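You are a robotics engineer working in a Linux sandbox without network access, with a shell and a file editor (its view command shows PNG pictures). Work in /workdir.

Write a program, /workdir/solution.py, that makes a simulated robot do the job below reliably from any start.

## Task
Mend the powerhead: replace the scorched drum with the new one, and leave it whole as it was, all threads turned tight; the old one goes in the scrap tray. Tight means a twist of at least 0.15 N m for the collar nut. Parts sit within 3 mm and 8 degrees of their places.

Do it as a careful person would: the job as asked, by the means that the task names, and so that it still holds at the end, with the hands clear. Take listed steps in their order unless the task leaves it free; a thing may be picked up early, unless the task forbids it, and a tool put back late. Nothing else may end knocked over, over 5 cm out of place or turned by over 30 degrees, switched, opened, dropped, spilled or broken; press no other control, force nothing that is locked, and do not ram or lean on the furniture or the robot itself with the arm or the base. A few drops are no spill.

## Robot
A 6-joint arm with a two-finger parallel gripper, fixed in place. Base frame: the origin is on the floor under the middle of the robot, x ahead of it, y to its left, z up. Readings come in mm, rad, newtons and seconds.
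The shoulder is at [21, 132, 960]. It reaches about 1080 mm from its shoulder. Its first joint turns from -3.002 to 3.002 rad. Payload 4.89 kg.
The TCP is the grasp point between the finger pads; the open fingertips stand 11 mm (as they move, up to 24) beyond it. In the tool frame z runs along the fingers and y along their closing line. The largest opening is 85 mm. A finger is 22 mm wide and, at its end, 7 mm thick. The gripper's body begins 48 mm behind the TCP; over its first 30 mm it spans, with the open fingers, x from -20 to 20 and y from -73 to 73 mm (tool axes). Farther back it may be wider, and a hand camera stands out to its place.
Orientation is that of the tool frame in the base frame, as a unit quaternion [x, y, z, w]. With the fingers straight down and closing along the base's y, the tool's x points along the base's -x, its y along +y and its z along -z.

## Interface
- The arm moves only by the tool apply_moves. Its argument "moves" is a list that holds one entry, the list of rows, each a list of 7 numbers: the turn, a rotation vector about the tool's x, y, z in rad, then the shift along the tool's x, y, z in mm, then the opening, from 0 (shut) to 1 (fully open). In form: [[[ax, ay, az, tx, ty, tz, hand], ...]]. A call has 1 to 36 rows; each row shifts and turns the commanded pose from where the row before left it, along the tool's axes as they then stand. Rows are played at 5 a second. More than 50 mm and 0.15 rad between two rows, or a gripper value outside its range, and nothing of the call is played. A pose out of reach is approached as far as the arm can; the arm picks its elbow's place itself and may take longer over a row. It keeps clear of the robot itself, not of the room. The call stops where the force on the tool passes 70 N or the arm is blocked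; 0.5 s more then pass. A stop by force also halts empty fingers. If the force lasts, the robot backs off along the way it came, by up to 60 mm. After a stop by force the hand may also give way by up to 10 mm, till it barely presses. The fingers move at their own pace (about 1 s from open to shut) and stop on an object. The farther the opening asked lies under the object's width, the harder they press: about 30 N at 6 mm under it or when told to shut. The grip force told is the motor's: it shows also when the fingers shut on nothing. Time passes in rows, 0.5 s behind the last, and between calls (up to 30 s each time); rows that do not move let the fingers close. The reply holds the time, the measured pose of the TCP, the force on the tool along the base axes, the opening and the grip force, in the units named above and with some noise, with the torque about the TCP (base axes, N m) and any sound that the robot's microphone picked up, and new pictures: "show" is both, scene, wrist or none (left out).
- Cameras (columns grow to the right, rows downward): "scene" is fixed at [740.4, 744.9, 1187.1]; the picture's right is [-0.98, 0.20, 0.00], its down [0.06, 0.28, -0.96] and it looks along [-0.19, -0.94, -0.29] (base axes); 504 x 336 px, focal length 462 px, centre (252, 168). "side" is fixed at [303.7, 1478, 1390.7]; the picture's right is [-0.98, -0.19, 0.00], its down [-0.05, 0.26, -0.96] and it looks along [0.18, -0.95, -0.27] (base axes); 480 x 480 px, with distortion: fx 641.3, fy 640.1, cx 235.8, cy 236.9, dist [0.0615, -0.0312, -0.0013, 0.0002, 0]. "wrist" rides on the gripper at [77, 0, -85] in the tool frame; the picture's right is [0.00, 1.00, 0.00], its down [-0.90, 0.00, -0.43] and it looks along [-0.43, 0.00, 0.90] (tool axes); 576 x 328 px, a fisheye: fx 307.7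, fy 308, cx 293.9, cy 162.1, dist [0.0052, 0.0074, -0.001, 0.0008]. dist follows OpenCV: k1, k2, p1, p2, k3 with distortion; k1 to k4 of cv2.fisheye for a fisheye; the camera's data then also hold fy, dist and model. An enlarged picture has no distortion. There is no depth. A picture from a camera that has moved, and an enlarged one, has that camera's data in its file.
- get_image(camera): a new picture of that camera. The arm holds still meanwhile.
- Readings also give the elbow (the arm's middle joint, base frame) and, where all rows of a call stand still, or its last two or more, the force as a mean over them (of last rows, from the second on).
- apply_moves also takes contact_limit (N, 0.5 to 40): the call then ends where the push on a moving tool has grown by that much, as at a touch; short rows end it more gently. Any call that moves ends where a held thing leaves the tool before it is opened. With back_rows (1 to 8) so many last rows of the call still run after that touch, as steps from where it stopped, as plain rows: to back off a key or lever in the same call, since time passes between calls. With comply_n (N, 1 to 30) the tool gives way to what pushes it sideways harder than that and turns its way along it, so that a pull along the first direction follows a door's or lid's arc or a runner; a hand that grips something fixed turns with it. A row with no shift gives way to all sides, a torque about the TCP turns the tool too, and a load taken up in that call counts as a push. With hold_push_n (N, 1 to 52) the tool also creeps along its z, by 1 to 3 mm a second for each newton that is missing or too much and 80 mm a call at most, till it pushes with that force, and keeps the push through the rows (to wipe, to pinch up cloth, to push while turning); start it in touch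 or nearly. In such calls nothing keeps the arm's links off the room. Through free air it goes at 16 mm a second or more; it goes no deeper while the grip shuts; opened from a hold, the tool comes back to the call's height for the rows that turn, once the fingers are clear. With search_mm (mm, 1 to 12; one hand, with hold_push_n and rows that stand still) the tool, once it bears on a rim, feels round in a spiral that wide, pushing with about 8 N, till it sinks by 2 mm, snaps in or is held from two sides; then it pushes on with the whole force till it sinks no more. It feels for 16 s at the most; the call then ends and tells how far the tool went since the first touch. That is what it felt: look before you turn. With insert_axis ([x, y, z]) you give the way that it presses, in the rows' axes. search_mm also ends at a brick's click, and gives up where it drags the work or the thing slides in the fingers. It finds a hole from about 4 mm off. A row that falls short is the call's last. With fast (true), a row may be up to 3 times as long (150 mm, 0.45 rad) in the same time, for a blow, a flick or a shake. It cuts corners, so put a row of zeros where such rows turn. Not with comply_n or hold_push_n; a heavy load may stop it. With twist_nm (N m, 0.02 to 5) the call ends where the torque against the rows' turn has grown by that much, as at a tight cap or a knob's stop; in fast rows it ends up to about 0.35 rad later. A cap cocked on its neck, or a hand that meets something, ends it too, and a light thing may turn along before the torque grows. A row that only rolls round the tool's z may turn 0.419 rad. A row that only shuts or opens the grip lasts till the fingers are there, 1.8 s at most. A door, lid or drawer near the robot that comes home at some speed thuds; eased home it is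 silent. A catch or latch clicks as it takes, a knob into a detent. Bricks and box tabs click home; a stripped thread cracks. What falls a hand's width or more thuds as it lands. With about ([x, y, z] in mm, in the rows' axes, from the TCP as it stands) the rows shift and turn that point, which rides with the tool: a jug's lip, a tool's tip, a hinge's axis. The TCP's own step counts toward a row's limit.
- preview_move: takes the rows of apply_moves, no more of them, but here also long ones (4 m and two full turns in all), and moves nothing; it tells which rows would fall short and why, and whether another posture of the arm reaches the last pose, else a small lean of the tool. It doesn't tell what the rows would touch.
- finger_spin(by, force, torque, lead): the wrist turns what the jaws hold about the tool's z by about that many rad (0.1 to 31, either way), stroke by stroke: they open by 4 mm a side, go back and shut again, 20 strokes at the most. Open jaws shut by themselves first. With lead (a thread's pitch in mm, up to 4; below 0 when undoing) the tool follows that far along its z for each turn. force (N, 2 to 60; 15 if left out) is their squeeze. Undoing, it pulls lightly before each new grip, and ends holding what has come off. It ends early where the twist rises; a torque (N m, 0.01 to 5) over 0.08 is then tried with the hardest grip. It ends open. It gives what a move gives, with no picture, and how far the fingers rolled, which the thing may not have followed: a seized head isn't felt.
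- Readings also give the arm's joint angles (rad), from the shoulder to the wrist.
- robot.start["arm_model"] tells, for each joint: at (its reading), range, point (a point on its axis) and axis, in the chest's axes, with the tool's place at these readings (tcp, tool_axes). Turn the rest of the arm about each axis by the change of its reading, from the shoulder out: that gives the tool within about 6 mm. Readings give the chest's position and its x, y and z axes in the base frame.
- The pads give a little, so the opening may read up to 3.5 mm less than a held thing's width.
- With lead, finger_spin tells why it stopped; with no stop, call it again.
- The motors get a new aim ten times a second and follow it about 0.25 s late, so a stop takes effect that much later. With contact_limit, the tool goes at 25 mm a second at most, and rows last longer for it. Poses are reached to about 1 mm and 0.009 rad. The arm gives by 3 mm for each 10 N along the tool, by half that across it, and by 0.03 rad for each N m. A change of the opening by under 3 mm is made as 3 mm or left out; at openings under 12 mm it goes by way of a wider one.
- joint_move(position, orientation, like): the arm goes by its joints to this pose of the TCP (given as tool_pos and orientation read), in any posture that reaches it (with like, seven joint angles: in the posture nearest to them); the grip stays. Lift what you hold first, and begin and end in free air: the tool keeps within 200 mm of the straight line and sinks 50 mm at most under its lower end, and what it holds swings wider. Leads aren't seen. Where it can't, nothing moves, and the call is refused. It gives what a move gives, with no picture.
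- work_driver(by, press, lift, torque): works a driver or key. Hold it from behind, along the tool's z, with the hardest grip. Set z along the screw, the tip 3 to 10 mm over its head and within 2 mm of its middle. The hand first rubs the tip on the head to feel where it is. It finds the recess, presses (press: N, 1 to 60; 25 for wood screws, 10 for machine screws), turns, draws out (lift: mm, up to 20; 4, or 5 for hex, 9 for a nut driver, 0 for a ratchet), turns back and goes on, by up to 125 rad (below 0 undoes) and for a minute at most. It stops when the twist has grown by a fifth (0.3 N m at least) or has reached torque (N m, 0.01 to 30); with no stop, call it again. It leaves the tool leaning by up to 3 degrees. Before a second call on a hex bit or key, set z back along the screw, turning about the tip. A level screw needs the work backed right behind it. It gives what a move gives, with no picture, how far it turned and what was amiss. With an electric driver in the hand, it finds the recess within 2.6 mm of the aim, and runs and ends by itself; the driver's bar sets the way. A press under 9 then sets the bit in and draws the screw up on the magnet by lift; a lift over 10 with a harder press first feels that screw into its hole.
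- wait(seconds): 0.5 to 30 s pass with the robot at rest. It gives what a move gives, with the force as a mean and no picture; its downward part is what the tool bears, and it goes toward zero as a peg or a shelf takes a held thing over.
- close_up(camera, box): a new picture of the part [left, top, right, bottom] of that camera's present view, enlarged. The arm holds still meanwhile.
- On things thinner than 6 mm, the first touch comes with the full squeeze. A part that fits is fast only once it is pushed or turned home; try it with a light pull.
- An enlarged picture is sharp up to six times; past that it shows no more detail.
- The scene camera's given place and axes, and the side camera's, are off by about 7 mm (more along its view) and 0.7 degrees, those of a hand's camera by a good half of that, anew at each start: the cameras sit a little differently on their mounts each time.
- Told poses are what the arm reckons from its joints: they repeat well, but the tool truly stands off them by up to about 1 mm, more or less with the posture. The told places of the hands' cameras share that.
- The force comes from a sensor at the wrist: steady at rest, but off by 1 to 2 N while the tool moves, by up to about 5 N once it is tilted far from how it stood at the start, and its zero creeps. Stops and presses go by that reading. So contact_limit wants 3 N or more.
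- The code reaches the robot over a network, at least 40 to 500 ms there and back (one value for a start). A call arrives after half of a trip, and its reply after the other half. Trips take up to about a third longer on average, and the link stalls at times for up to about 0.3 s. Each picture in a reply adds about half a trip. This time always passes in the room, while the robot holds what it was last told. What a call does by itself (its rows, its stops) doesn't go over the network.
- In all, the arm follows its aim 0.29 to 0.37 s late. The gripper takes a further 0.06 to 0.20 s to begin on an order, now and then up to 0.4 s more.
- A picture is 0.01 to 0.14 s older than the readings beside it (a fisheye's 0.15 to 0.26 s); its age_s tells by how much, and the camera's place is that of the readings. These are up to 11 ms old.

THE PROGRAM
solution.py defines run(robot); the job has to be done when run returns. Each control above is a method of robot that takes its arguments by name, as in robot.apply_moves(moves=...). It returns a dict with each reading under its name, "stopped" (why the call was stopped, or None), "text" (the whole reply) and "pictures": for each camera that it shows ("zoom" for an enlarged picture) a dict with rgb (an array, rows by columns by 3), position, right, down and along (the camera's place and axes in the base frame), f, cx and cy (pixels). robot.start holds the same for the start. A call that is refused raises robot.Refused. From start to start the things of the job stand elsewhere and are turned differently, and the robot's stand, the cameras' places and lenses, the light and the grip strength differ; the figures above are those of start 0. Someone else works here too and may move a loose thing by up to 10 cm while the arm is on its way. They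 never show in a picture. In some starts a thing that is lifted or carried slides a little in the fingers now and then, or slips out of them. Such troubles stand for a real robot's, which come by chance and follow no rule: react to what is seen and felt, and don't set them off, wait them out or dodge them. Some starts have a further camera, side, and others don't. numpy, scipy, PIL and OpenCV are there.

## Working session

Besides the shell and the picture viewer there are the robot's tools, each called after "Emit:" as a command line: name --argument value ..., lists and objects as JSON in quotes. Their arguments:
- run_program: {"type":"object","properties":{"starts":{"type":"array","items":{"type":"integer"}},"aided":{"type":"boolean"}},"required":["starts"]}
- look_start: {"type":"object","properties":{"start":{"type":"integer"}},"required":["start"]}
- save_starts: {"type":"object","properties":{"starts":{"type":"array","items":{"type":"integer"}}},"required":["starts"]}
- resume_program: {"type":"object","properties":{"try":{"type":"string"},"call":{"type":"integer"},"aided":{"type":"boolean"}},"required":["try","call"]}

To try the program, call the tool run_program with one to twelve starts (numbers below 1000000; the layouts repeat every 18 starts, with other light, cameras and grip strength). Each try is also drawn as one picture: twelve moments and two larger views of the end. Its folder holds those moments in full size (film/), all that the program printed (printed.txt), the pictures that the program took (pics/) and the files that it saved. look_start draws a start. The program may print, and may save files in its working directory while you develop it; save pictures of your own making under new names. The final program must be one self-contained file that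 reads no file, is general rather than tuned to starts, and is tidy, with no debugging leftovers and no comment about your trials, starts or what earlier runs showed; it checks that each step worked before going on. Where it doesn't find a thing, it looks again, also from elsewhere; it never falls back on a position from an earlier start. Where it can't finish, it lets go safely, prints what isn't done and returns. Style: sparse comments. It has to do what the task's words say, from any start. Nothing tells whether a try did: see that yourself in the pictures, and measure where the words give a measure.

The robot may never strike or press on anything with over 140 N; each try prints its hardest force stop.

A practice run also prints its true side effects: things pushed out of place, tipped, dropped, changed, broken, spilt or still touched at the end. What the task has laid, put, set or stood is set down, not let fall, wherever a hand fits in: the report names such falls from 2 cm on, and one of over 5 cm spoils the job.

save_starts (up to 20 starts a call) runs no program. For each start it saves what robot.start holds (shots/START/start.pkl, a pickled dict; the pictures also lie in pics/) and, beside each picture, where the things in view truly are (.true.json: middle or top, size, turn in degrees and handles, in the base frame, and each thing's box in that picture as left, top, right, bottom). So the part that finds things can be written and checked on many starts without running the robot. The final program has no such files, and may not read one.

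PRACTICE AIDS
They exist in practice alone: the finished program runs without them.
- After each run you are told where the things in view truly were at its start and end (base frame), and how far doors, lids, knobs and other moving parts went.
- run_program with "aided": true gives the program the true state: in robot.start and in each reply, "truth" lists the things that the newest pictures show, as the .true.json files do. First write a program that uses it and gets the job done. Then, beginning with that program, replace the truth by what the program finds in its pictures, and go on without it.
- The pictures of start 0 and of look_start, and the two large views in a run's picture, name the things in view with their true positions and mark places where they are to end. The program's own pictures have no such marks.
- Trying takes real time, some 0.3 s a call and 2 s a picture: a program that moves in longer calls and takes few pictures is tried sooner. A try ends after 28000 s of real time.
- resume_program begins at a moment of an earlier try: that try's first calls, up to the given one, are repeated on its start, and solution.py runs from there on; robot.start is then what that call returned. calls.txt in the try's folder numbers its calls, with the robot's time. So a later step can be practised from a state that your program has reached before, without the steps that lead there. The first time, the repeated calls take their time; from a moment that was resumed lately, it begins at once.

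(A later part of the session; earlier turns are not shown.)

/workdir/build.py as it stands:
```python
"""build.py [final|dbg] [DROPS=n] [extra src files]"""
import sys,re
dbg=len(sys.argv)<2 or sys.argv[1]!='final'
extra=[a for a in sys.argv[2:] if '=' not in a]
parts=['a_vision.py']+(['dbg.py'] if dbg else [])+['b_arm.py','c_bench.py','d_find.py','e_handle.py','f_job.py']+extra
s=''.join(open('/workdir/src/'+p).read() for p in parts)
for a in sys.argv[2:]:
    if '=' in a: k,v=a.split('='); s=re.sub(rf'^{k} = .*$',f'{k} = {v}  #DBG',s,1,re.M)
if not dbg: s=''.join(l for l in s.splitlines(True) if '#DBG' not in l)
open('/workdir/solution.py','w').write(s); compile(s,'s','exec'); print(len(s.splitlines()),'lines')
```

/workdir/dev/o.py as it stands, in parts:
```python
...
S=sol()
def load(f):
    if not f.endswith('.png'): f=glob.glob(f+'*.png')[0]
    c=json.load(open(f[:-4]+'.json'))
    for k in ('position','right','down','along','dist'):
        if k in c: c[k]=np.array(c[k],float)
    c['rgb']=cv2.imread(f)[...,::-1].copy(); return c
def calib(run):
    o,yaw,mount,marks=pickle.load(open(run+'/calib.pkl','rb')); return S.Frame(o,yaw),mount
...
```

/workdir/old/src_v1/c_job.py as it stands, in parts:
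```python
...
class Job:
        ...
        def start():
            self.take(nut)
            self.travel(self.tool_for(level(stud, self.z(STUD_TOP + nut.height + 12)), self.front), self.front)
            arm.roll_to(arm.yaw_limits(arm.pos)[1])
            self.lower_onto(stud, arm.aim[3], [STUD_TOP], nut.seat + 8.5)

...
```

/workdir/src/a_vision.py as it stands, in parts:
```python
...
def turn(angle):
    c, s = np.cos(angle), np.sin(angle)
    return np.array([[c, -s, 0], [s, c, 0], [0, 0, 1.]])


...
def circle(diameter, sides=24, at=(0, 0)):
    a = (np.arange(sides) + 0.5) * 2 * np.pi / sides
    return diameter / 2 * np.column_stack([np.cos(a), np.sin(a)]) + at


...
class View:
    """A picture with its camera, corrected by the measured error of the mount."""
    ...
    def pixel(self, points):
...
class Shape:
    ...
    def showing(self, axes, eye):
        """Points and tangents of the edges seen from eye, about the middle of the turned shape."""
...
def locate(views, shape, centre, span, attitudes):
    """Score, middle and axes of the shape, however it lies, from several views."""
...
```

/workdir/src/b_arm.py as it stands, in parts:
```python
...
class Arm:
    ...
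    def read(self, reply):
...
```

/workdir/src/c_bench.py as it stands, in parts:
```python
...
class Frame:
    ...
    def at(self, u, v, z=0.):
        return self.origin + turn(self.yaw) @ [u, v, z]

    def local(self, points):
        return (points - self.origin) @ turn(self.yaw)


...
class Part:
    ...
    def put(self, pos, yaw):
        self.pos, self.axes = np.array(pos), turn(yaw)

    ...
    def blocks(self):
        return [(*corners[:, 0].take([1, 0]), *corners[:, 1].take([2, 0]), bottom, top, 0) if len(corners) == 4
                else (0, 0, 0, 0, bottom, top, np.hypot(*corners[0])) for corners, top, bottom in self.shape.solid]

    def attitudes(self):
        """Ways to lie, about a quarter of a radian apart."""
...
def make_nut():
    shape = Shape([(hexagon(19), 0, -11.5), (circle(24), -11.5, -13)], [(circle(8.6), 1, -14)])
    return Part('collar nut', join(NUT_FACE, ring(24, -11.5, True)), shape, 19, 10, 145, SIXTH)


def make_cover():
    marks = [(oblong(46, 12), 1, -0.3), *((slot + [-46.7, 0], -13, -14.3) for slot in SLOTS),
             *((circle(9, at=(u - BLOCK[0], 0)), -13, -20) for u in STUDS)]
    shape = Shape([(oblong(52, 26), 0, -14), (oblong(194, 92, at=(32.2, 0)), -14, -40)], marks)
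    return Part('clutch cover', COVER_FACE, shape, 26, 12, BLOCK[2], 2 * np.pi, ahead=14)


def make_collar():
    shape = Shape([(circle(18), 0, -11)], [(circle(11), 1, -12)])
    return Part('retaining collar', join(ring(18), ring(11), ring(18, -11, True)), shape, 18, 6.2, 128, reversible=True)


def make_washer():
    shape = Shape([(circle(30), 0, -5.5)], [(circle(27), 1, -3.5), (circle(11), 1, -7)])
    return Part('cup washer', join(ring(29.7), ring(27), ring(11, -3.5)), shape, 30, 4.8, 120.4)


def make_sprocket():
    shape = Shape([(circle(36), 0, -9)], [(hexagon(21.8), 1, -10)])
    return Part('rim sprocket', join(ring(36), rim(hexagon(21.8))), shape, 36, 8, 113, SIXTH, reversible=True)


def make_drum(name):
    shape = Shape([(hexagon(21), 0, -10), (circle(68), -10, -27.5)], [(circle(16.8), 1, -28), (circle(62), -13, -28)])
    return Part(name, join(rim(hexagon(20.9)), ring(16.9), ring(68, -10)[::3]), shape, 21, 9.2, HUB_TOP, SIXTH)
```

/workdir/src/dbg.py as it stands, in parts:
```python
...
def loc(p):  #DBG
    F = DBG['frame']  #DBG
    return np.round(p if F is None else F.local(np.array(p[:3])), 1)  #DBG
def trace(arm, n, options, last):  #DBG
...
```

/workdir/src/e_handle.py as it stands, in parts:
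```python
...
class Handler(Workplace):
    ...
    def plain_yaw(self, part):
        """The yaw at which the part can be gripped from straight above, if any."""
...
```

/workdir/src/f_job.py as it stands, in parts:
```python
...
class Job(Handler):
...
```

```bash
cd /workdir && cat src/e_handle.py src/f_job.py; cat dev/o.py
```

```text
# ---------------------------------------------------------------- handling parts

MOST_LEAN = np.radians(52)
SET_LEAN = np.radians(45)


def righting(slant):
    """For a grip at that slant to a part's axis: the tilt it can be set down with, and the hand's lean then."""
    tilt = 0. if abs(slant) < SET_LEAN + 0.4 else np.pi / 2 if abs(slant) < SET_LEAN + 1.6 else np.pi
    return tilt, np.clip(slant - np.copysign(tilt, slant), -SET_LEAN, SET_LEAN)


def slanted_grips(part):
    """Grips across the widest step of a round part: cost, TCP, tool axes, slant and width."""
    corners, top, bottom = part.shape.solid[-1]
    width = 2 * np.hypot(*corners[0])
    tip = tip_length(width)
    line = part.pos + np.linspace(top, bottom, 12)[:, None] * part.axes[:, 2]
    downhill = np.arctan2(part.axes[2, 1], part.axes[2, 0])
    for spin in fan(downhill, np.pi, SIXTH / 2)[1:]:
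        for slant in fan(0, np.pi, np.pi / 12)[1:]:
            axes = part.axes @ tool_axes(spin) @ Rot.from_rotvec([0, slant, 0]).as_matrix()
            lean = np.arccos(np.clip(-axes[2, 2], -1, 1))
            if lean > MOST_LEAN:
                continue
            tilt, later = righting(slant)
            for past in (10, 7, 4, 2, 0, -2):
                for aside in (0, -4, 4, -8, 8):
                    tcp = line.mean(0) + axes @ [aside, 0, past - tip]
                    x, _, z = ((line - tcp) @ axes).T
                    covered = ((abs(x) < 10) & (z < tip - 1)).mean() * (top - bottom)
                    if covered >= min(3, top - bottom):
                        cost = 6 * tilt + lean + abs(later) + 3 * abs(axes[2, 1]) - 0.3 * min(covered, 9) + 0.05 * abs(aside)
                        yield cost, tcp, axes, slant, width


class Handler(Workplace):
    """Picks parts up, however they lie, and sets them down."""

    def usual_yaw(self, part):
        return self.frame.yaw if part is self.cover else self.front

    def pose_for(self, tcp, axes):
        yaw, lean = yaw_and_lean(axes)
        return np.array([*tcp, nearest(yaw, np.mean(self.arm.yaw_limits(tcp))), *lean])

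    def has_room(self, things, tcp, axes, width, gap=0.6):
        """Whether the hand can come down on tcp along its fingers and shut there on that width."""
        pose = self.pose_for(tcp, axes)
        low, high = self.arm.yaw_limits(tcp)
        ways = [-back * axes[:, 2] + up * UP for back, up in ((0, 0), (15, 0), (30, 0), (45, 0), (45, 30), (45, 60))]
        cloud = tcp + hand_cloud(width, min(width + 12, FULL_OPEN)) @ axes.T
        return (low < pose[3] < high and all(self.arm.reaches(tcp + way, pose[4:]) for way in ways[::3])
                and all(things.gaps(cloud + way).min() > gap for way in ways))

    def plain_yaw(self, part):
        """The yaw at which the part can be gripped from straight above, if any."""
        if part.upright:
            things, usual = self.obstacles(part, leaflet=True), self.usual_yaw(part)
            for yaw in sorted(nearest(part.yaw + part.grip_turns(), usual), key=lambda yaw: abs(yaw - usual)):
                if self.has_room(things, part.grip_point() + UP, tool_axes(yaw), part.width):
                    return self.pose_for(part.pos, tool_axes(yaw))[3]
        return None

    def spot(self, part):
        """Hover over the part and measure where it lies; gives the yaw to grip it with, or None."""
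        for _ in range(3):
            yaw = self.plain_yaw(part)
            if yaw is None:
                break
            self.arm.opening = part.width + 20
            self.travel(level(part.grip_point(), part.pos[2] + 50), yaw)
            fit = self.see(part, 10)
            show('spot ' + part.name, fit, part.name)  #DBG
            if fit.score < 0.45:
                break
            moved = apart(fit.pos, part.pos)
            part.put(fit.pos, fit.yaw)
            if moved < 4:
                return self.plain_yaw(part)
        return None

    def shut_on(self, part, width):
        arm = self.arm
        arm.fingers(0)
        if -3.5 < arm.width - width < 1.5:
            self.hold(part)
        return self.held is part

    def hold(self, part):
        self.held = part
        self.grasp = (part.pos - self.arm.pos) @ self.arm.axes
        self.grasp_axes = self.arm.axes.T @ part.axes
        note('hold', self.grasp, self.arm.width)  #DBG

    def carried(self):
        """The held part, with its pose brought up to date."""
        part = self.held
        part.pos, part.axes = self.arm.pos + self.arm.axes @ self.grasp, self.arm.axes @ self.grasp_axes
        return part

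    def withdraw(self, width):
        arm = self.arm
        self.held = None
        arm.fingers(width + 12)
        arm.shift(-28 * arm.axes[:, 2], rest=2)

    def grip(self, part, yaw):
        arm, target = self.arm, part.grip_point()
        arm.opening = part.width + 12
        arm.move(level(target, part.pos[2] + 29), yaw)
        if not arm.move(target + UP * 0.8, step=4, touch=5):
            arm.settle(target, 0.45)
            if self.shut_on(part, part.width):
                fit = self.see(part, 3, 0.1)
                show('gripped ' + part.name, fit, part.name)  #DBG
                if fit.score > 0.4:
                    part.put(fit.pos, fit.yaw)
                    self.hold(part)
                return True
        self.withdraw(part.width)
        return False

    def take(self, part):
        """End with the part upright in the fingers."""
        for _ in range(9):
            if self.held is part:
                return
            sought = part.lost
            if sought:
                self.search(part)
            yaw = self.spot(part)
            if yaw is not None:
                part.lost = not self.grip(part, yaw)
            elif sought:
                self.rescue(part)
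            else:
                part.lost = True
        raise Trouble(f'the {part.name} could not be picked up')

    def lift_out(self):
        """Draw the held part off its shaft or stud, or from under the handle."""
        arm, part, things = self.arm, self.carried(), self.obstacles()
        cloud, aside = part.cloud(), np.zeros(3)
        while things.overhang(cloud + aside):
            aside -= 8 * turn(self.frame.yaw)[:, 0]
        rise = max(things.floors(cloud + aside, part.radius).max() + 5 - cloud[:, 2].min(), 5)
        for way in ([4 * UP, aside] if aside.any() else []) + [rise * UP]:
            if arm.shift(way, step=5, touch=32 if part is self.collar else 12):
                raise Retry(f'the {part.name} is caught on something')

    def resting_tcp(self, place, axes):
        """Where the TCP is when the held part rests with its middle over place."""
        load = self.load() @ axes.T
        middle = axes @ (self.grasp + self.grasp_axes @ self.held.shape.middle)
        lowest = min(load[:, 2].min(), (hand_cloud(self.arm.width) @ axes.T)[:, 2].min())
        return place - level(middle, lowest)

    def set_down(self, place, yaw, lean=NO_LEAN):
        arm, part = self.arm, self.held
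        goal = self.resting_tcp(place, tool_axes(yaw, lean))
        self.travel(goal + UP * (20 if part is self.cover else 12), yaw, lean)
        if not any(arm.move(goal - UP * depth, step=2.5, touch=4) for depth in (5, 16)):
            raise Trouble(f'there is nothing under the {part.name}')
        note('set down', part.name, 'off by', round(arm.pos[2] - goal[2], 1))  #DBG
        self.carried()
        if part.axes[2, 2] > 0.9:
            part.put(level(part.pos, place[2] + part.height), part.yaw)
        else:
            part.lost = True
        self.withdraw(arm.width)

    def clear_place(self, part, tilt, lean):
        """A bare spot of the bench, and a pose for the hand to set the part down there and take it again."""
        things, size = self.obstacles(leaflet=True), part.shape.size
        places = [self.frame.at(u, v) for u in range(-330, 660, 30) for v in (-40, 0, 40) if v - size > FRONT_EDGE + 30]
        side = np.sign(self.frame.local(self.arm.pos)[0] + 30)
        for place in sorted(places, key=lambda p: apart(p, self.arm.pos) + 500 * (side * self.frame.local(p)[0] < 0)):
            if things.floors(place[None], size + 25)[0] > self.z(1):
                continue
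            for yaw in self.usual_yaw(part) + np.array([0, 2, -2, 1, -1, 3, -3]) * np.pi / 4:
                attitudes = [tool_axes(yaw) @ Rot.from_rotvec([0, angle, 0]).as_matrix()
                             for angle in (lean, *((SET_LEAN, -SET_LEAN) if tilt else (0,)))]
                if all(self.has_room(things, self.resting_tcp(place + 7 * UP, axes), axes, self.arm.width, 5) for axes in attitudes):
                    return place, self.pose_for(place, attitudes[0])
        raise Trouble(f'there is no room to turn the {part.name} over')

    def rescue(self, part):
        """Bring a part that lies askew or out of the way to a bare spot, turned as near upright as it goes."""
        arm, things = self.arm, self.obstacles(part, leaflet=True)
        grips = [(-9, part.grip_point(), part.axes @ tool_axes(spin), 0., part.width)
                 for spin in part.grip_turns() if part.axes[2, 2] > np.cos(MOST_LEAN)]
        if part is not self.cover:
            grips += slanted_grips(part)
        outward = tool_axes(self.usual_yaw(part))[:, 0]
        grips.sort(key=lambda grip: grip[0] - 0.2 * grip[2][:, 0] @ outward)
        grip = next((grip for grip in grips if self.has_room(things, grip[1], grip[2], grip[4])), None)
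        if grip is None:
            raise Trouble(f'the {part.name} lies where the hand cannot grip it')
        _, tcp, axes, slant, width = grip
        pose = self.pose_for(tcp, axes)
        note('rescue', part.name, 'slant', round(np.degrees(slant)), 'w', round(width), 'cost', round(grip[0], 1), loc(tcp), np.degrees(pose[3:]))  #DBG
        arm.opening = min(width + 12, FULL_OPEN)
        self.travel(tcp - 45 * axes[:, 2], pose[3], pose[4:])
        if not arm.move(tcp - 3 * axes[:, 2], step=4, touch=5):
            arm.settle(within=0.5)
            arm.move(tcp, step=1, touch=4)
        if np.linalg.norm(arm.pos - tcp) > 4 or not self.shut_on(part, width):
            part.lost = True
            self.withdraw(width)
            return
        try:
            self.lift_out()
            place, pose = self.clear_place(part, *righting(slant))
            self.set_down(place, pose[3], pose[4:])
        except Slipped:
            raise
        except Retry:
            self.carried().lost = True
            self.withdraw(width)

    def again(self, part, step):
        """Do a step with the part, and begin it anew from where the part then is if it goes wrong."""
        for attempt in range(8):
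            try:
                return step()
            except Retry as trouble:
                note('RETRY', part.name, trouble, loc(self.arm.pos))  #DBG
                if attempt == 7:
                    raise
                if self.held and isinstance(trouble, Slipped):
                    self.carried().lost = True
                    self.held = None


# ---------------------------------------------------------------- the job

class Job(Handler):

    def get_ready(self):
        self.find_powerhead()
        self.feel_height()
        self.calibrate()
        self.survey(STATIONS)
        self.find_board()
        if not self.sight_tray(self.earlier[STATIONS[0]]):
            self.find_tray()
        self.find_new_drum()
        at = self.frame.at
        shelf = self.board or Frame(at(280, -15, -BOARD_TOP), self.frame.yaw)
        self.sprocket.home, self.washer.home, self.collar.home = (
            shelf.at(u, v, BOARD_TOP) for u, v in ((-3, 23), (55, 27), (55, -25)))
        end = self.frame.local(shelf.origin)[0] + 80
        self.nuts[0].home, self.nuts[1].home, self.cover.home = at(end + 45, 30), at(end + 45, -30), at(end + 190, 25)

    # ---- taking apart

    def regrip_rows(self, back):
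        """Open, turn back, and shut on the nut again, with the pull or push on it eased."""
        arm = self.arm
        arm.opening = self.held.width + 9
        rows = arm.still() + arm.roll_rows(back, np.clip(0.2 * (arm.force[2] - 1), -0.8, 0.8)) + arm.still()
        arm.opening = 0.
        return rows + arm.still()

    def check_grip(self):
        if abs(self.arm.width - self.held.width) > 3.5:
            raise Slipped(f'the {self.held.name} is not in the fingers')

    def unscrew(self, nut):
        arm = self.arm
        left = (self.z(nut.seat + THREAD) - self.carried().pos[2]) / PITCH * 2 * np.pi
        for _ in range(14):
            if left < 2 and not arm.shift(UP * 4, step=1, touch=5) and arm.force[2] > -4:
                return
            room = arm.yaw_limits(arm.pos)[1] - arm.aim[3]
            stroke, rows = (room, []) if room > 1 else (5 * SIXTH, self.regrip_rows(-5 * SIXTH))
            arm.play(rows + arm.roll_rows(0.3, step=0.1) + arm.roll_rows(stroke - 0.3, stroke * PITCH / 2 / np.pi))
            self.check_grip()
            left -= stroke
        raise Trouble('a collar nut does not come off')

    def pick(self, part):
        self.take(part)
        threaded = part in self.nuts and any(np.linalg.norm(self.carried().pos - stud) < THREAD + 4 for stud in self.studs)
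        if threaded:
            self.unscrew(part)
        self.lift_out()
        if threaded:
            self.arm.roll_to(self.front)

    def park(self, part):
        self.pick(part)
        self.set_down(part.home, self.usual_yaw(part))

    def take_off(self, part):
        self.again(part, lambda: self.park(part))
        if part is self.cover:
            self.survey(STATIONS[3:0:-1])

    def in_tray(self, drum):
        view = self.look_from(STATIONS[0])
        if not self.sight_tray(view):
            self.find_tray()
            view = self.arm.picture()
        fit = measure(view, drum.outline, self.tray.at(0, 0, TRAY_FLOOR + drum.height), 30, drum.yaw, SIXTH / 2, 3)
        show('in tray', fit, drum.name)  #DBG
        drum.lost = fit.score < 0.35
        if not drum.lost:
            drum.put(fit.pos, fit.yaw)
        return not drum.lost

    def over_tray(self, height):
        """The place in the tray for the held drum, and the lean with which the arm reaches that high over it."""
        arm = self.arm
        place = self.tray.at(0, 0, TRAY_FLOOR)
        outward = level(place - arm.shoulder, 0) / apart(place, arm.shoulder)
        for angle in np.arange(0, 0.7, 0.03):
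            lean, spot = np.cross(outward, UP) * angle, place - outward * (8 if angle else 0)
            high = self.resting_tcp(spot + UP * height, tool_axes(self.front, lean))
            if arm.reaches(high, lean):
                return spot, lean, high
        raise Trouble('the scrap tray is out of reach')

    def scrap(self):
        drum = self.old_drum

        def step():
            self.pick(drum)
            for _ in range(4):
                _, lean, high = self.over_tray(65)
                self.travel(high, self.front, lean)
                expected = self.tray.origin
                if not self.sight_tray(self.arm.picture()):
                    self.find_tray()
                if apart(expected, self.tray.origin) < 8:
                    break
            place, lean, _ = self.over_tray(65)
            self.set_down(place, self.front, lean)
            if not self.in_tray(drum):
                raise Retry('the scorched drum is not in the tray')

        self.again(drum, step)

    # ---- putting together

    def follow_slide(self):
        """See whether the held part has slid along the fingers, and allow for it."""
        self.check_grip()
        arm, part = self.arm, self.carried()
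        view = arm.close_up(part.pos, part.radius + 9)
        self.carried()
        fit = measure(view, part.outline, part.pos, 1.5, part.yaw)
        show(f'inhand {part.name} {apart(fit.pos, part.pos):.2f}', fit, part.name)  #DBG
        if fit.score > 0.4 and apart(fit.pos, part.pos) < 0.6:
            return
        slid = best(match(view, part.outline, part.pos - UP * d, 0.4, 5, (part.yaw,)) for d in np.arange(-1, part.depth, 0.4))
        show(f'SLID {part.name} {slid.pos[2] - part.pos[2]:.2f}', slid, part.name)  #DBG
        if slid.score > 0.4:
            self.grasp = (slid.pos - arm.pos) @ arm.axes

    def lower_onto(self, axis, gates, seat, push=6.):
        """Lower the held part along an axis, lined up anew above each gate, until its top is at seat."""
        arm, part = self.arm, self.held

        def at(top):
            return level(axis, self.z(top)) - tool_axes(arm.aim[3]) @ self.grasp

        def short():
            return self.carried().pos[2] - self.z(seat)

        self.follow_slide()
        for attempt in range(3):
            for gate in gates:
                above = at(gate + part.height + 2)
                if above[2] < arm.aim[2] + 4 and not arm.move(above, step=4, touch=6):
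                    arm.settle(above)
            arm.move(at(seat - 2 - push * 0.3), step=2, touch=push)
            if 1 < short() < 4:
                arm.move(at(seat - 1.5), step=2, rest=2)
            note('lowered', part.name, 'short', round(short(), 1), 'xy', loc(part.pos) - loc(axis), arm.force)  #DBG
            if short() < 1.2:
                return
            if attempt == 1:
                arm.play(arm.still(2), hold_push_n=max(push, 9.), search_mm=2.5)
                arm.aim = arm.pose.copy()
            else:
                arm.shift(UP * 2)
        self.park(part)
        raise Retry(f'the {part.name} does not go home')

    def bring_over(self, axis, top, yaw):
        self.travel(level(axis, self.z(top + self.held.height + 14)) - tool_axes(yaw) @ self.grasp, yaw)

    def check_seated(self, part, axis):
        part.put(level(axis, self.z(part.seat)), self.carried().yaw)
        self.withdraw(part.width)
        fit = self.see(part, 4, 0.15)
        show(f'fitted {part.name} {apart(fit.pos, axis):.2f}', fit, part.name)  #DBG
        if fit.score < 0.35 or apart(fit.pos, axis) > 1.8:
            part.lost = True
            raise Retry(f'the {part.name} does not sit right')
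        part.put(part.pos, fit.yaw)

    def fit(self, part, axis, gates, yaw):
        def step():
            self.pick(part)
            hand = self.usual_yaw(part)
            if part.period:
                hand = nearest(yaw + self.arm.yaw - self.carried().yaw, hand, part.period)
            self.bring_over(axis, gates[0], hand)
            self.lower_onto(axis, gates, part.seat, 25. if part is self.collar else 6.)
            self.check_seated(part, axis)

        self.again(part, step)

    def fit_new_drum(self):
        self.measure_shaft()
        self.fit(self.new_drum, self.shaft, [SHAFT_TOP - 8], self.frame.yaw)

    def tighten(self):
        arm = self.arm
        arm.play(self.regrip_rows(2 * SIXTH))
        idle = arm.torque[2]
        for _ in range(30):
            arm.play(arm.roll_rows(-0.06))
            if arm.torque[2] - idle > TIGHT:
                return True
        return False

    def screw_on(self, nut, stud):
        arm = self.arm

        def step():
            self.pick(nut)
            self.bring_over(stud, STUD_TOP, self.front)
            arm.roll_to(arm.yaw_limits(arm.pos)[1])
            self.lower_onto(stud, [STUD_TOP], nut.seat + THREAD + 0.6)
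            arm.shift(-UP * 0.8)
            for count in range(12):
                rows = self.regrip_rows(5 * SIXTH) if count else []
                arm.play(rows + arm.roll_rows(-5 * SIXTH, -PITCH * 5 / 6, 0.41 if count < 6 else 0.1), twist_nm=0.12)
                self.check_grip()
                if arm.stopped and self.tighten():
                    self.check_seated(nut, stud)
                    arm.roll_to(self.front)
                    return
            raise Retry('a collar nut does not get tight')

        self.again(nut, step)

    def finish(self):
        if not self.in_tray(self.old_drum):
            self.scrap()

    def steps(self):
        return [
            ('find the powerhead, the tray and the new drum', self.get_ready),
            ('undo the outer collar nut', lambda: self.take_off(self.nuts[1])),
            ('undo the inner collar nut', lambda: self.take_off(self.nuts[0])),
            ('take off the cover', lambda: self.take_off(self.cover)),
            ('take off the retaining collar', lambda: self.take_off(self.collar)),
            ('take off the cup washer', lambda: self.take_off(self.washer)),
            ('take off the rim sprocket', lambda: self.take_off(self.sprocket)),
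            ('put the scorched drum in the tray', self.scrap),
            ('fit the new drum', self.fit_new_drum),
            ('fit the rim sprocket', lambda: self.fit(self.sprocket, self.shaft, [SHAFT_TOP, HUB_TOP], self.new_drum.yaw)),
            ('fit the cup washer', lambda: self.fit(self.washer, self.shaft, [SHAFT_TOP], 0)),
            ('push on the retaining collar', lambda: self.fit(self.collar, self.shaft, [SHAFT_TOP], 0)),
            ('fit the cover', lambda: self.fit(self.cover, self.frame.at(*BLOCK), [STUD_TOP], self.frame.yaw)),
            ('tighten the inner collar nut', lambda: self.screw_on(self.nuts[0], self.studs[0])),
            ('tighten the outer collar nut', lambda: self.screw_on(self.nuts[1], self.studs[1])),
            ('check the scrap tray', self.finish)]

    def stand_clear(self):
        """Lower whatever is held until it touches, let go, and raise the hand."""
        arm = self.arm
        if self.held:
            try:
                arm.shift(-UP * 250, step=4, touch=4)
            except Slipped:
                pass
            self.withdraw(arm.width)
        arm.move(arm.within_reach(level(arm.aim, max(arm.aim[2], BENCH_GUESS + 240))))


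def run(robot):
    job = Job(robot)
    DBG['job'] = job; plan_drops(robot)  #DBG
    todo = job.steps()
    try:
        while todo:
            note('=====', todo[0][0])  #DBG
            todo[0][1]()
            todo.pop(0)
        print('Done: the new drum is fitted, both nuts are tight, and the scorched drum is in the tray.')
    except (Trouble, robot.Refused) as trouble:
        print(f'Stopped: {trouble}. Not done:', '; '.join(name for name, _ in todo))
        note('STOP', trouble); robot.get_image(camera='scene')  #DBG
    try:
        job.stand_clear()
    except (Trouble, robot.Refused) as trouble:
        print('The hand could not be drawn clear:', trouble)
"""dev helpers: S = the solution's namespace, ortho views in the powerhead frame"""
import numpy as np, cv2, json, glob, sys, pickle, os
import types
def sol():
    m=types.ModuleType('S'); sys.modules['S']=m
    src=''.join(open('/workdir/src/'+p).read() for p in sorted(os.listdir('/workdir/src')) if p[1]=='_' and p.endswith('.py'))
    exec(compile(''.join(l if '#DBG' not in l else '\n' for l in src.splitlines(True)),'S','exec'),m.__dict__); return m
S=sol()
def load(f):
    if not f.endswith('.png'): f=glob.glob(f+'*.png')[0]
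    c=json.load(open(f[:-4]+'.json'))
    for k in ('position','right','down','along','dist'):
        if k in c: c[k]=np.array(c[k],float)
    c['rgb']=cv2.imread(f)[...,::-1].copy(); return c
def calib(run):
    o,yaw,mount,marks=pickle.load(open(run+'/calib.pkl','rb')); return S.Frame(o,yaw),mount
def ortho(run,name,u0,u1,v0,v1,z,s=4,grid=10):
    F,mount=calib(run); c=load(run+'/pics/'+name); V=S.View(c,mount)
    uu,vv=np.meshgrid(np.arange(u0,u1,1/s),np.arange(v1,v0,-1/s))
    P=F.origin+np.stack([uu,vv,np.full(uu.shape,z)],-1)@S.turn(F.yaw).T
    q=V.pixel(P).astype(np.float32)-0.5
    im=cv2.remap(c['rgb'],q[...,0],q[...,1],cv2.INTER_CUBIC)[...,::-1].copy()
    if grid:
        for u in range(int(np.ceil(u0/grid))*grid,int(u1),grid):
            x=int((u-u0)*s); cv2.putText(im,str(u),(x-8,10),0,0.33,(0,255,255),1)
            for v in range(int(np.ceil(v0/grid))*grid,int(v1),grid):
                y=int((v1-v)*s); cv2.drawMarker(im,(x,y),(0,255,0),cv2.MARKER_CROSS,4)
        for v in range(int(np.ceil(v0/grid))*grid,int(v1),grid):
            cv2.putText(im,str(v),(0,int((v1-v)*s)+4),0,0.33,(0,255,255),1)
    return im
```

```bash
cd /workdir && cat > dev/t1.py <<'E'
import sys,time; sys.path.insert(0,'dev')
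from o import *
np.set_printoptions(suppress=True,precision=2,linewidth=200)
t=time.time()
parts=[S.make_nut(),S.make_cover(),S.make_collar(),S.make_washer(),S.make_sprocket(),S.make_drum('d')]
print('make',time.time()-t)
for p in parts:
    print(p.name,p.height,round(p.radius,1),round(p.shape.size,1),p.shape.middle,len(p.shape.cloud),len(p.shape.edges),len(p.attitudes()),np.round(p.blocks(),1).tolist())
st=pickle.load(open('shots/0/start.pkl','rb'))
class R: start=st; Refused=Exception
J=S.Job(R)
F,mount=calib('runs/011_start0'); J.frame=F
J.nuts[0].put(F.at(77,0,145),0.3); J.nuts[1].put(F.at(125,0,145),0.1); J.cover.put(F.at(*S.BLOCK),F.yaw)
for p in (J.collar,J.washer,J.sprocket,J.old_drum): p.put(F.at(0,0,p.seat),F.yaw)
print('front',np.degrees(J.front))
for p in [J.nuts[1],J.nuts[0],J.cover,J.collar,J.washer,J.sprocket,J.old_drum]:
    t=time.time(); y=J.plain_yaw(p); print(p.name,None if y is None else np.degrees(y),round(time.time()-t,2)); p.pos=None
E
python3 dev/t1.py; ls runs/011_start3 runs/011_start3/pics | head -30
```

```text
make 0.13405203819274902
collar nut 13.0 12.0 13.6 [ 0.   0.  -6.5] 60 864 510 [[0.0, 0.0, 0.0, 0.0, -11.5, 0.0, 11.0], [0.0, 0.0, 0.0, 0.0, -13.0, -11.5, 12.0]]
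clutch cover 40.0 60.0 106.2 [ 32.2   0.  -20. ] 92 406 954 [[-26.0, 26.0, -13.0, 13.0, -14.0, 0.0, 0.0], [-64.8, 129.2, -46.0, 46.0, -40.0, -14.0, 0.0]]
retaining collar 11.0 9.0 10.5 [ 0.  -0.  -5.5] 48 984 96 [[0.0, 0.0, 0.0, 0.0, -11.0, 0.0, 9.0]]
cup washer 5.5 14.8 15.1 [ 0.   -0.   -2.75] 48 576 170 [[0.0, 0.0, 0.0, 0.0, -5.5, 0.0, 15.0]]
rim sprocket 9.0 18.0 18.4 [ 0.  -0.  -4.5] 48 432 288 [[0.0, 0.0, 0.0, 0.0, -9.0, 0.0, 18.0]]
d 27.5 34.0 36.4 [  0.     0.   -13.75] 60 852 510 [[0.0, 0.0, 0.0, 0.0, -10.0, 0.0, 12.1], [0.0, 0.0, 0.0, 0.0, -27.5, -10.0, 34.0]]
front 134.8151337222349
collar nut 155.72957795130824 0.0
collar nut 107.18873385392469 0.0
clutch cover 224.8151337222349 0.0
retaining collar 134.8151337222349 0.0
cup washer 134.8151337222349 0.0
rim sprocket 134.8151337222349 0.0
scorched drum 134.8151337222349 0.0
runs/011_start3:
calib.pkl
calls.txt
film
film.png
log.txt
pics
printed.txt
solution.py

runs/011_start3/pics:
000_scene.json
000_scene.png
000_side.json
000_side.png
000_wrist.json
000_wrist.png
002_wrist.json
002_wrist.png
012_zoom.json
012_zoom.png
015_zoom.json
015_zoom.png
017_zoom.json
017_zoom.png
020_zoom.json
020_zoom.png
022_zoom.json
022_zoom.png
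025_zoom.json
```

```bash
cd /workdir && cat > dev/t2.py <<'E'
import sys,time; sys.path.insert(0,'dev')
from o import *
np.set_printoptions(suppress=True,precision=2,linewidth=200)
def go(run,names,part,uvz):
    F,mount=calib(run)
    views=[S.View(load(run+'/pics/'+n),mount) for n in names]
    t=time.time()
    s,mid,ax=S.locate(views,part.shape,F.at(*uvz),30+part.shape.size/4,part.attitudes())
    print(part.name,round(s,2),F.local(mid),'axis',ax[:,2]@S.turn(F.yaw),'tilt',np.degrees(np.arccos(ax[2,2])),round(time.time()-t,1))
    ims=[]
    for v in views:
        im=v.pic['rgb'][...,::-1].copy()
        pts,_=part.shape.showing(ax,v.pos-mid)
        for q in v.pixel(pts+mid): cv2.circle(im,(int(q[0]),int(q[1])),1,(0,0,255),-1)
        ims.append(cv2.resize(im,(int(im.shape[1]*330/im.shape[0]),330)))
    return np.hstack(ims)
import re
print(open('runs/011_start3/log.txt').read()[-1500:])
print([l for l in open('runs/011_start5/log.txt').read().splitlines() if not l.startswith('  [')][-12:])
E
python3 dev/t2.py; ls runs/011_start3/pics/*.png | tail -12; ls runs/011_start5/pics/*.png | tail -12
```

```text
=[284.2  -52.17 801.1 ] aim=[284.11 -52.19 800.85] yaw=109.4 f=[-0.3 -0.2 -0.3] tz=0.02 w=41.1  
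  [123.9] move<travel<spot n=3  p=[284.27 -52.81 783.1 ] aim=[284.11 -52.19 782.85] yaw=109.3 f=[-0.03 -0.38 -0.27] tz=0.0 w=41.1  
spot collar nut #10: [287.7  -47.5  732.85] yaw=259.6 s=0.38 T[ 77.56  -0.05 859.  ] yaw-135.0 tilt0 z[852.0, 865.0] T[284.9  -51.04 739.  ] yaw-100.0 tilt17 z[729.0, 750.0]
  [126.0] move<travel<search n=5  p=[284.2  -52.03 950.3 ] aim=[284.11 -52.19 949.85] yaw=109.3 f=[ 0.  -0.5 -0.1] tz=0.0 w=84.7  
  [127.9] move<travel<search n=6  p=[283.54   0.22 949.6 ] aim=[284.11  -0.   949.85] yaw=135.0 f=[-0.14 -0.17  0.04] tz=-0.01 w=84.7  
search collar nut #10: [284.65 -52.06 732.85] yaw=260.7 s=0.63 
  [130.2] move<travel<spot n=5  p=[285.05 -52.03 801.2 ] aim=[284.65 -52.06 800.85] yaw=110.8 f=[ 0.2 -0.3 -0.1] tz=0.0 w=41.1  
  [131.6] move<travel<spot n=3  p=[284.9  -52.17 783.  ] aim=[284.65 -52.06 782.85] yaw=110.8 f=[ 0.13 -0.41 -0.36] tz=0.0 w=41.1  
spot collar nut #11: [287.31 -47.65 732.85] yaw=259.9 s=0.35 T[ 77.56  -0.05 859.  ] yaw-135.0 tilt0 z[852.0, 865.0] T[284.9  -51.04 739.  ] yaw-100.0 tilt17 z[729.0, 750.0]
  [133.7] move<travel<search n=5  p=[284.62 -51.89 949.8 ] aim=[284.65 -52.06 949.85] yaw=110.8 f=[ 0.2 -0.2 -0.3] tz=0.0 w=85.3  
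  [135.6] move<travel<search n=6  p=[284.18   0.86 950.  ] aim=[284.65   0.   949.85] yaw=134.7 f=[ 0.05 -0.53 -0.21] tz=-0.01 w=85.3  
search collar nut #11: [284.31 -52.05 732.85] yaw=260.9 s=0.63 

['hold [-0.42  0.56 15.46] 95.56597407555944', 'inhand rim sprocket 3.28 #28: [279.62   5.17 755.64] yaw=230.9 s=0.43 T[280.73   7.73 747.  ] yaw-131.0 tilt0 z[743.0, 752.0]', 'SLID rim sprocket -3.40 #28: [279.49   8.17 752.24] yaw=230.9 s=0.66 T[280.73   7.73 747.  ] yaw-131.0 tilt0 z[743.0, 752.0]', 'set down rim sprocket off by 0.2983690208459393', 'spot scorched drum #29: [ -0.34   0.1  834.04] yaw=225.5 s=0.64 T[  0.72  -0.89 821.  ] yaw-135.0 tilt0 z[807.0, 834.0]', 'gripped scorched drum #30: [ -0.59   0.35 834.04] yaw=226.0 s=0.54 T[  0.01  -0.19 821.  ] yaw-134.0 tilt0 z[807.0, 834.0]', 'hold [-0.17  0.66 15.06] 90.33799087706372', 'SLIPPED scorched drum [-148.57   20.74  935.1 ]', 'spot scorched drum #31: [-139.32   22.46  834.04] yaw=225.2 s=0.07 T[-206.55  163.76  740.  ] yaw90.0 tilt150 z[704.0, 776.0]', 'search scorched drum #31: [-97.7   13.89 747.54] yaw=255.3 s=0.29 ', 'search scorched drum #31: [-334.17  -41.27  747.54] yaw=233.3 s=0.45 ', 'search scorched drum #31: [ -3.44  35.35 747.54] yaw=246.7 s=0.31 ']
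runs/011_start3/pics/032_zoom.png
runs/011_start3/pics/053_zoom.png
runs/011_start3/pics/058_wrist.png
runs/011_start3/pics/059_scene.png
runs/011_start3/pics/062_zoom.png
runs/011_start3/pics/066_wrist.png
runs/011_start3/pics/069_zoom.png
runs/011_start3/pics/073_wrist.png
runs/011_start3/pics/076_zoom.png
runs/011_start3/pics/080_wrist.png
runs/011_start3/pics/081_wrist.png
runs/011_start3/pics/082_scene.png
runs/011_start5/pics/185_zoom.png
runs/011_start5/pics/191_zoom.png
runs/011_start5/pics/198_zoom.png
runs/011_start5/pics/204_zoom.png
runs/011_start5/pics/208_wrist.png
runs/011_start5/pics/209_scene.png
runs/011_start5/pics/211_zoom.png
runs/011_start5/pics/214_wrist.png
runs/011_start5/pics/216_wrist.png
runs/011_start5/pics/218_wrist.png
runs/011_start5/pics/219_wrist.png
runs/011_start5/pics/220_scene.png
```

```bash
cd /workdir && cat > dev/t2.py <<'E'
import sys,time; sys.path.insert(0,'dev')
from o import *
np.set_printoptions(suppress=True,precision=2,linewidth=200)
def go(run,names,part,uvz):
    F,mount=calib(run)
    views=[S.View(load(run+'/pics/'+n),mount) for n in names]
    t=time.time()
    s,mid,ax=S.locate(views,part.shape,F.at(*uvz),30+part.shape.size/4,part.attitudes())
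    print(part.name,round(s,2),F.local(mid),'axis',ax[:,2]@S.turn(F.yaw),'tilt',np.degrees(np.arccos(ax[2,2])),round(time.time()-t,1))
    ims=[]
    for v in views:
        im=v.pic['rgb'][...,::-1].copy()
        pts,_=part.shape.showing(ax,v.pos-mid)
        q=v.pixel(pts+mid); c=q.mean(0); h=max(np.abs(q-c).max()*1.8,20); k=150/h
        im=cv2.warpAffine(im,np.array([[k,0,150-k*(c[0]-.5)],[0,k,150-k*(c[1]-.5)]]),(300,300),flags=cv2.INTER_CUBIC)
        for p in (q-c)*k+150: cv2.circle(im,(int(p[0]),int(p[1])),1,(0,0,255),-1)
        ims.append(im)
    return np.hstack(ims)
if __name__=='__main__':
    a=go('runs/011_start3',['062_zoom.png','066_wrist.png','073_wrist.png'],S.make_nut(),(290,-45,16))
    b=go('runs/011_start5',['214_wrist.png','216_wrist.png','218_wrist.png'],S.make_drum('d'),(-200,155,15))
    cv2.imwrite('/tmp/m.png',np.vstack([a,b]))
E
python3 dev/t2.py
```

```text
collar nut 0.37 [284.06 -48.72 -31.2 ] axis [ 0.1  -0.04 -0.99] tilt 173.89231572538432 5.2
d 0.51 [-207.36  162.84   20.88] axis [ 0.   -0.52 -0.85] tilt 148.5090339861137 3.7
```

View /tmp/m.png

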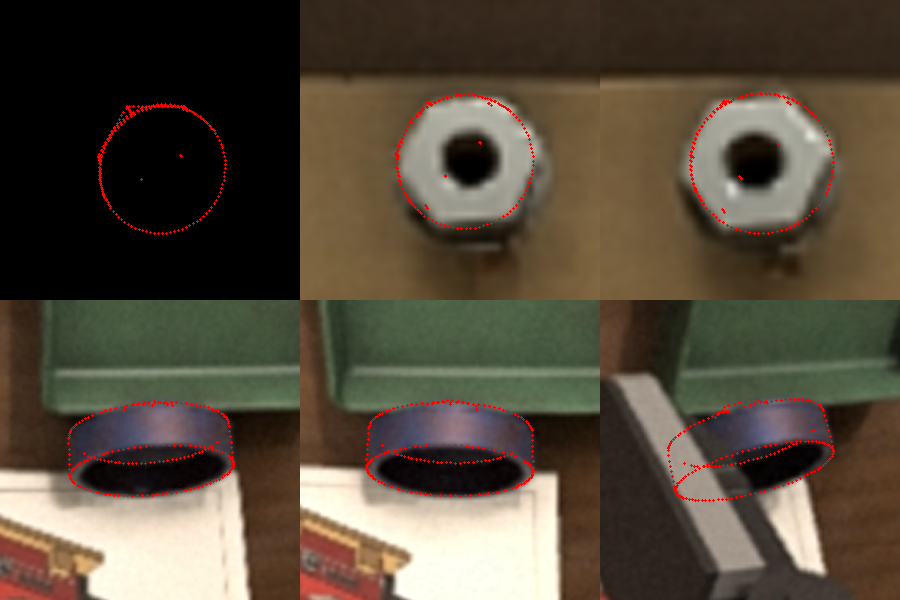

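```bash
cd /workdir && cat > /tmp/t3.py <<'E'
import sys; sys.path.insert(0,'dev')
from t2 import *
a=go('runs/011_start3',['069_zoom.png','076_zoom.png','073_wrist.png'],S.make_nut(),(290,-45,16))
cv2.imwrite('/tmp/m.png',a)
E
python3 /tmp/t3.py; python3 build.py
```

```text
collar nut 0.52 [285.22 -49.38  12.28] axis [ 0.32  0.32 -0.89] tilt 153.1142713499829 5.1
1495 lines
```

Emit:
run_program --starts '[0,3]' --aided true

```text
start 0: the program crashed; ended at 4 s after 1 calls; force stops 0; side effects: none; picture: runs/013_start0/film.png
truly, at the start (base frame, mm): new drum middle [746.0, -3.0, 734.0], turned 161.0 degrees; clutch cover middle [586.0, -241.0, 846.0], turned -135.0 degrees; collar nut middle [564.0, -263.0, 859.0], turned -135.0 degrees; collar nut middle [530.0, -297.0, 859.0], turned -135.0 degrees; scorched drum middle [619.0, -209.0, 821.0], turned -135.0 degrees; scrap tray top [841.0, -113.0, 724.0], turned -135.0 degrees
truly, at the end (base frame, mm): new drum middle [746.0, -3.0, 734.0], turned 161.0 degrees; clutch cover middle [586.0, -241.0, 846.0], turned -135.0 degrees; collar nut middle [564.0, -263.0, 859.0], turned -135.0 degrees; collar nut middle [530.0, -297.0, 859.0], turned -135.0 degrees; scorched drum middle [619.0, -209.0, 821.0], turned -135.0 degrees; scrap tray top [841.0, -113.0, 724.0], turned -135.0 degrees; clutch leaflet middle [730.0, -444.0, 853.0], turned -129.0 degrees; clutch parts board middle [410.0, -396.0, 729.0], turned -135.0 degrees
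Traceback (most recent call last):
  File "solution.py", line 1486, in run
    todo[0][1]()
    ~~~~~~~~~~^^
  File "solution.py", line 1233, in get_ready
    self.find_powerhead()
    ~~~~~~~~~~~~~~~~~~~^^
  File "solution.py", line 788, in find_powerhead
    arm.move(level(stand, height), np.pi + np.arctan2(away[1], away[0]), rest=2)
    ~~~~~~~~^^^^^^^^^^^^^^^^^^^^^^^^^^^^^^^^^^^^^^^^^^^^^^^^^^^^^^^^^^^^^^^^^^^^
  File "solution.py", line 493, in move
    return self.follow([np.array([*pos, self.aim[3] if yaw is None else yaw, *self.aim[4:]])], **options)
           ~~~~~~~~~~~^^^^^^^^^^^^^^^^^^^^^^^^^^^^^^^^^^^^^^^^^^^^^^^^^^^^^^^^^^^^^^^^^^^^^^^^^^^^^^^^^^^
  File "solution.py", line 487, in follow
    self.play(rows + self.still(rest))
    ~~~~~~~~~^^^^^^^^^^^^^^^^^^^^^^^^^
  File "solution.py", line 461, in play
    trace(self, len(rows), options, k + 36 >= len(rows))  #DBG
    ~~~~~^^^^^^^^^^^^^^^^^^^^^^^^^^^^^^^^^^^^^^^^^^^^^^^
  File "solution.py", line 345, in trace
    note(f"  [{r['time_s']:.0f}] {'<'.join(names)} n={n} {list(options.values()) or ''} p={loc(arm.pos)} d={np.round(loc(arm.aim) - loc(arm.pos), 1)} yaw={np.degrees(arm.yaw):.0f} f={arm.force} tz={arm.torque[2]} w={arm.width} {arm.stopped[:48]} {extra or ''}")  #DBG
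                                                                                                                     ~~~~~~~~~~~~~^~~~~~~~~~~~~~
ValueError: operands could not be broadcast together with shapes (7,) (3,)

start 3: the program crashed; ended at 2 s after 1 calls; force stops 0; side effects: none; picture: runs/013_start3/film.png
truly, at the start (base frame, mm): new drum middle [699.0, -153.0, 734.0], turned 22.0 degrees; rim sprocket middle [619.0, -350.0, 829.0], turned -135.0 degrees; clutch cover middle [586.0, -382.0, 846.0], turned -135.0 degrees; collar nut middle [564.0, -404.0, 859.0], turned -135.0 degrees; collar nut middle [531.0, -438.0, 859.0], turned -135.0 degrees; scorched drum middle [619.0, -350.0, 821.0], turned -135.0 degrees; scrap tray top [834.0, -217.0, 724.0], turned -52.0 degrees
truly, at the end (base frame, mm): new drum middle [699.0, -153.0, 734.0], turned 22.0 degrees; rim sprocket middle [619.0, -350.0, 829.0], turned -135.0 degrees; clutch cover middle [586.0, -382.0, 846.0], turned -135.0 degrees; collar nut middle [564.0, -404.0, 859.0], turned -135.0 degrees; collar nut middle [531.0, -438.0, 859.0], turned -135.0 degrees; scorched drum middle [619.0, -350.0, 821.0], turned -135.0 degrees; scrap tray top [834.0, -217.0, 724.0], turned -52.0 degrees; clutch leaflet middle [723.0, -516.0, 853.0], turned -134.0 degrees; clutch parts board middle [410.0, -537.0, 729.0], turned -135.0 degrees
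Traceback (most recent call last):
  File "solution.py", line 1486, in run
    todo[0][1]()
    ~~~~~~~~~~^^
  File "solution.py", line 1233, in get_ready
    self.find_powerhead()
    ~~~~~~~~~~~~~~~~~~~^^
  File "solution.py", line 788, in find_powerhead
    arm.move(level(stand, height), np.pi + np.arctan2(away[1], away[0]), rest=2)
    ~~~~~~~~^^^^^^^^^^^^^^^^^^^^^^^^^^^^^^^^^^^^^^^^^^^^^^^^^^^^^^^^^^^^^^^^^^^^
  File "solution.py", line 493, in move
    return self.follow([np.array([*pos, self.aim[3] if yaw is None else yaw, *self.aim[4:]])], **options)
           ~~~~~~~~~~~^^^^^^^^^^^^^^^^^^^^^^^^^^^^^^^^^^^^^^^^^^^^^^^^^^^^^^^^^^^^^^^^^^^^^^^^^^^^^^^^^^^
  File "solution.py", line 487, in follow
    self.play(rows + self.still(rest))
    ~~~~~~~~~^^^^^^^^^^^^^^^^^^^^^^^^^
  File "solution.py", line 461, in play
    trace(self, len(rows), options, k + 36 >= len(rows))  #DBG
    ~~~~~^^^^^^^^^^^^^^^^^^^^^^^^^^^^^^^^^^^^^^^^^^^^^^^
  File "solution.py", line 345, in trace
    note(f"  [{r['time_s']:.0f}] {'<'.join(names)} n={n} {list(options.values()) or ''} p={loc(arm.pos)} d={np.round(loc(arm.aim) - loc(arm.pos), 1)} yaw={np.degrees(arm.yaw):.0f} f={arm.force} tz={arm.torque[2]} w={arm.width} {arm.stopped[:48]} {extra or ''}")  #DBG
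                                                                                                                     ~~~~~~~~~~~~~^~~~~~~~~~~~~~
ValueError: operands could not be broadcast together with shapes (7,) (3,)
```

```bash
cd /workdir && sed -i 's/return np.round(p if F is None else/return np.round(p[:3] if F is None else/' src/dbg.py && python3 build.py && cat > dev/lg.py <<'E'
import sys
run=sys.argv[1]
for s in sys.argv[2:]:
    print('#####',s)
    for l in open(f'runs/{run}_start{s}/log.txt'):
        if not l.startswith('  ['): print(l.rstrip()[:230])
E
```

```text
1495 lines
```

Emit:
run_program --starts '[0,3]' --aided true

```text
start 0: the program crashed; ended at 4 s after 2 calls; force stops 0; side effects: none; picture: runs/014_start0/film.png
truly, at the start (base frame, mm): new drum middle [746.0, -3.0, 734.0], turned 161.0 degrees; clutch cover middle [586.0, -241.0, 846.0], turned -135.0 degrees; collar nut middle [564.0, -263.0, 859.0], turned -135.0 degrees; collar nut middle [530.0, -297.0, 859.0], turned -135.0 degrees; scorched drum middle [619.0, -209.0, 821.0], turned -135.0 degrees; scrap tray top [841.0, -113.0, 724.0], turned -135.0 degrees
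truly, at the end (base frame, mm): new drum middle [746.0, -3.0, 734.0], turned 161.0 degrees; clutch cover middle [586.0, -241.0, 846.0], turned -135.0 degrees; collar nut middle [564.0, -263.0, 859.0], turned -135.0 degrees; collar nut middle [530.0, -297.0, 859.0], turned -135.0 degrees; scorched drum middle [619.0, -209.0, 821.0], turned -135.0 degrees; scrap tray top [841.0, -113.0, 724.0], turned -135.0 degrees; clutch leaflet middle [730.0, -444.0, 853.0], turned -129.0 degrees; clutch parts board middle [410.0, -396.0, 729.0], turned -135.0 degrees
Traceback (most recent call last):
  File "solution.py", line 1486, in run
    todo[0][1]()
    ~~~~~~~~~~^^
  File "solution.py", line 1233, in get_ready
    self.find_powerhead()
    ~~~~~~~~~~~~~~~~~~~^^
  File "solution.py", line 789, in find_powerhead
    view = arm.picture()
  File "solution.py", line 528, in picture
    return self.view(self.robot.get_image(camera='wrist'), 'wrist')
           ~~~~~~~~~^^^^^^^^^^^^^^^^^^^^^^^^^^^^^^^^^^^^^^^^^^^^^^^
  File "solution.py", line 523, in view
    self.read(reply)
    ~~~~~~~~~^^^^^^^
  File "solution.py", line 424, in read
    self.pos = np.array(reply['tool_pos'], float)
                        ~~~~~^^^^^^^^^^^^
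KeyError: 'tool_pos'

start 3: the program crashed; ended at 3 s after 2 calls; force stops 0; side effects: none; picture: runs/014_start3/film.png
truly, at the start (base frame, mm): new drum middle [699.0, -153.0, 734.0], turned 22.0 degrees; rim sprocket middle [619.0, -350.0, 829.0], turned -135.0 degrees; clutch cover middle [586.0, -382.0, 846.0], turned -135.0 degrees; collar nut middle [564.0, -404.0, 859.0], turned -135.0 degrees; collar nut middle [531.0, -438.0, 859.0], turned -135.0 degrees; scorched drum middle [619.0, -350.0, 821.0], turned -135.0 degrees; scrap tray top [834.0, -217.0, 724.0], turned -52.0 degrees
truly, at the end (base frame, mm): new drum middle [699.0, -153.0, 734.0], turned 22.0 degrees; rim sprocket middle [619.0, -350.0, 829.0], turned -135.0 degrees; clutch cover middle [586.0, -382.0, 846.0], turned -135.0 degrees; collar nut middle [564.0, -404.0, 859.0], turned -135.0 degrees; collar nut middle [531.0, -438.0, 859.0], turned -135.0 degrees; scorched drum middle [619.0, -350.0, 821.0], turned -135.0 degrees; scrap tray top [834.0, -217.0, 724.0], turned -52.0 degrees; clutch leaflet middle [723.0, -516.0, 853.0], turned -134.0 degrees; clutch parts board middle [410.0, -537.0, 729.0], turned -135.0 degrees
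Traceback (most recent call last):
  File "solution.py", line 1486, in run
    todo[0][1]()
    ~~~~~~~~~~^^
  File "solution.py", line 1233, in get_ready
    self.find_powerhead()
    ~~~~~~~~~~~~~~~~~~~^^
  File "solution.py", line 789, in find_powerhead
    view = arm.picture()
  File "solution.py", line 528, in picture
    return self.view(self.robot.get_image(camera='wrist'), 'wrist')
           ~~~~~~~~~^^^^^^^^^^^^^^^^^^^^^^^^^^^^^^^^^^^^^^^^^^^^^^^
  File "solution.py", line 523, in view
    self.read(reply)
    ~~~~~~~~~^^^^^^^
  File "solution.py", line 424, in read
    self.pos = np.array(reply['tool_pos'], float)
                        ~~~~~^^^^^^^^^^^^
KeyError: 'tool_pos'
```

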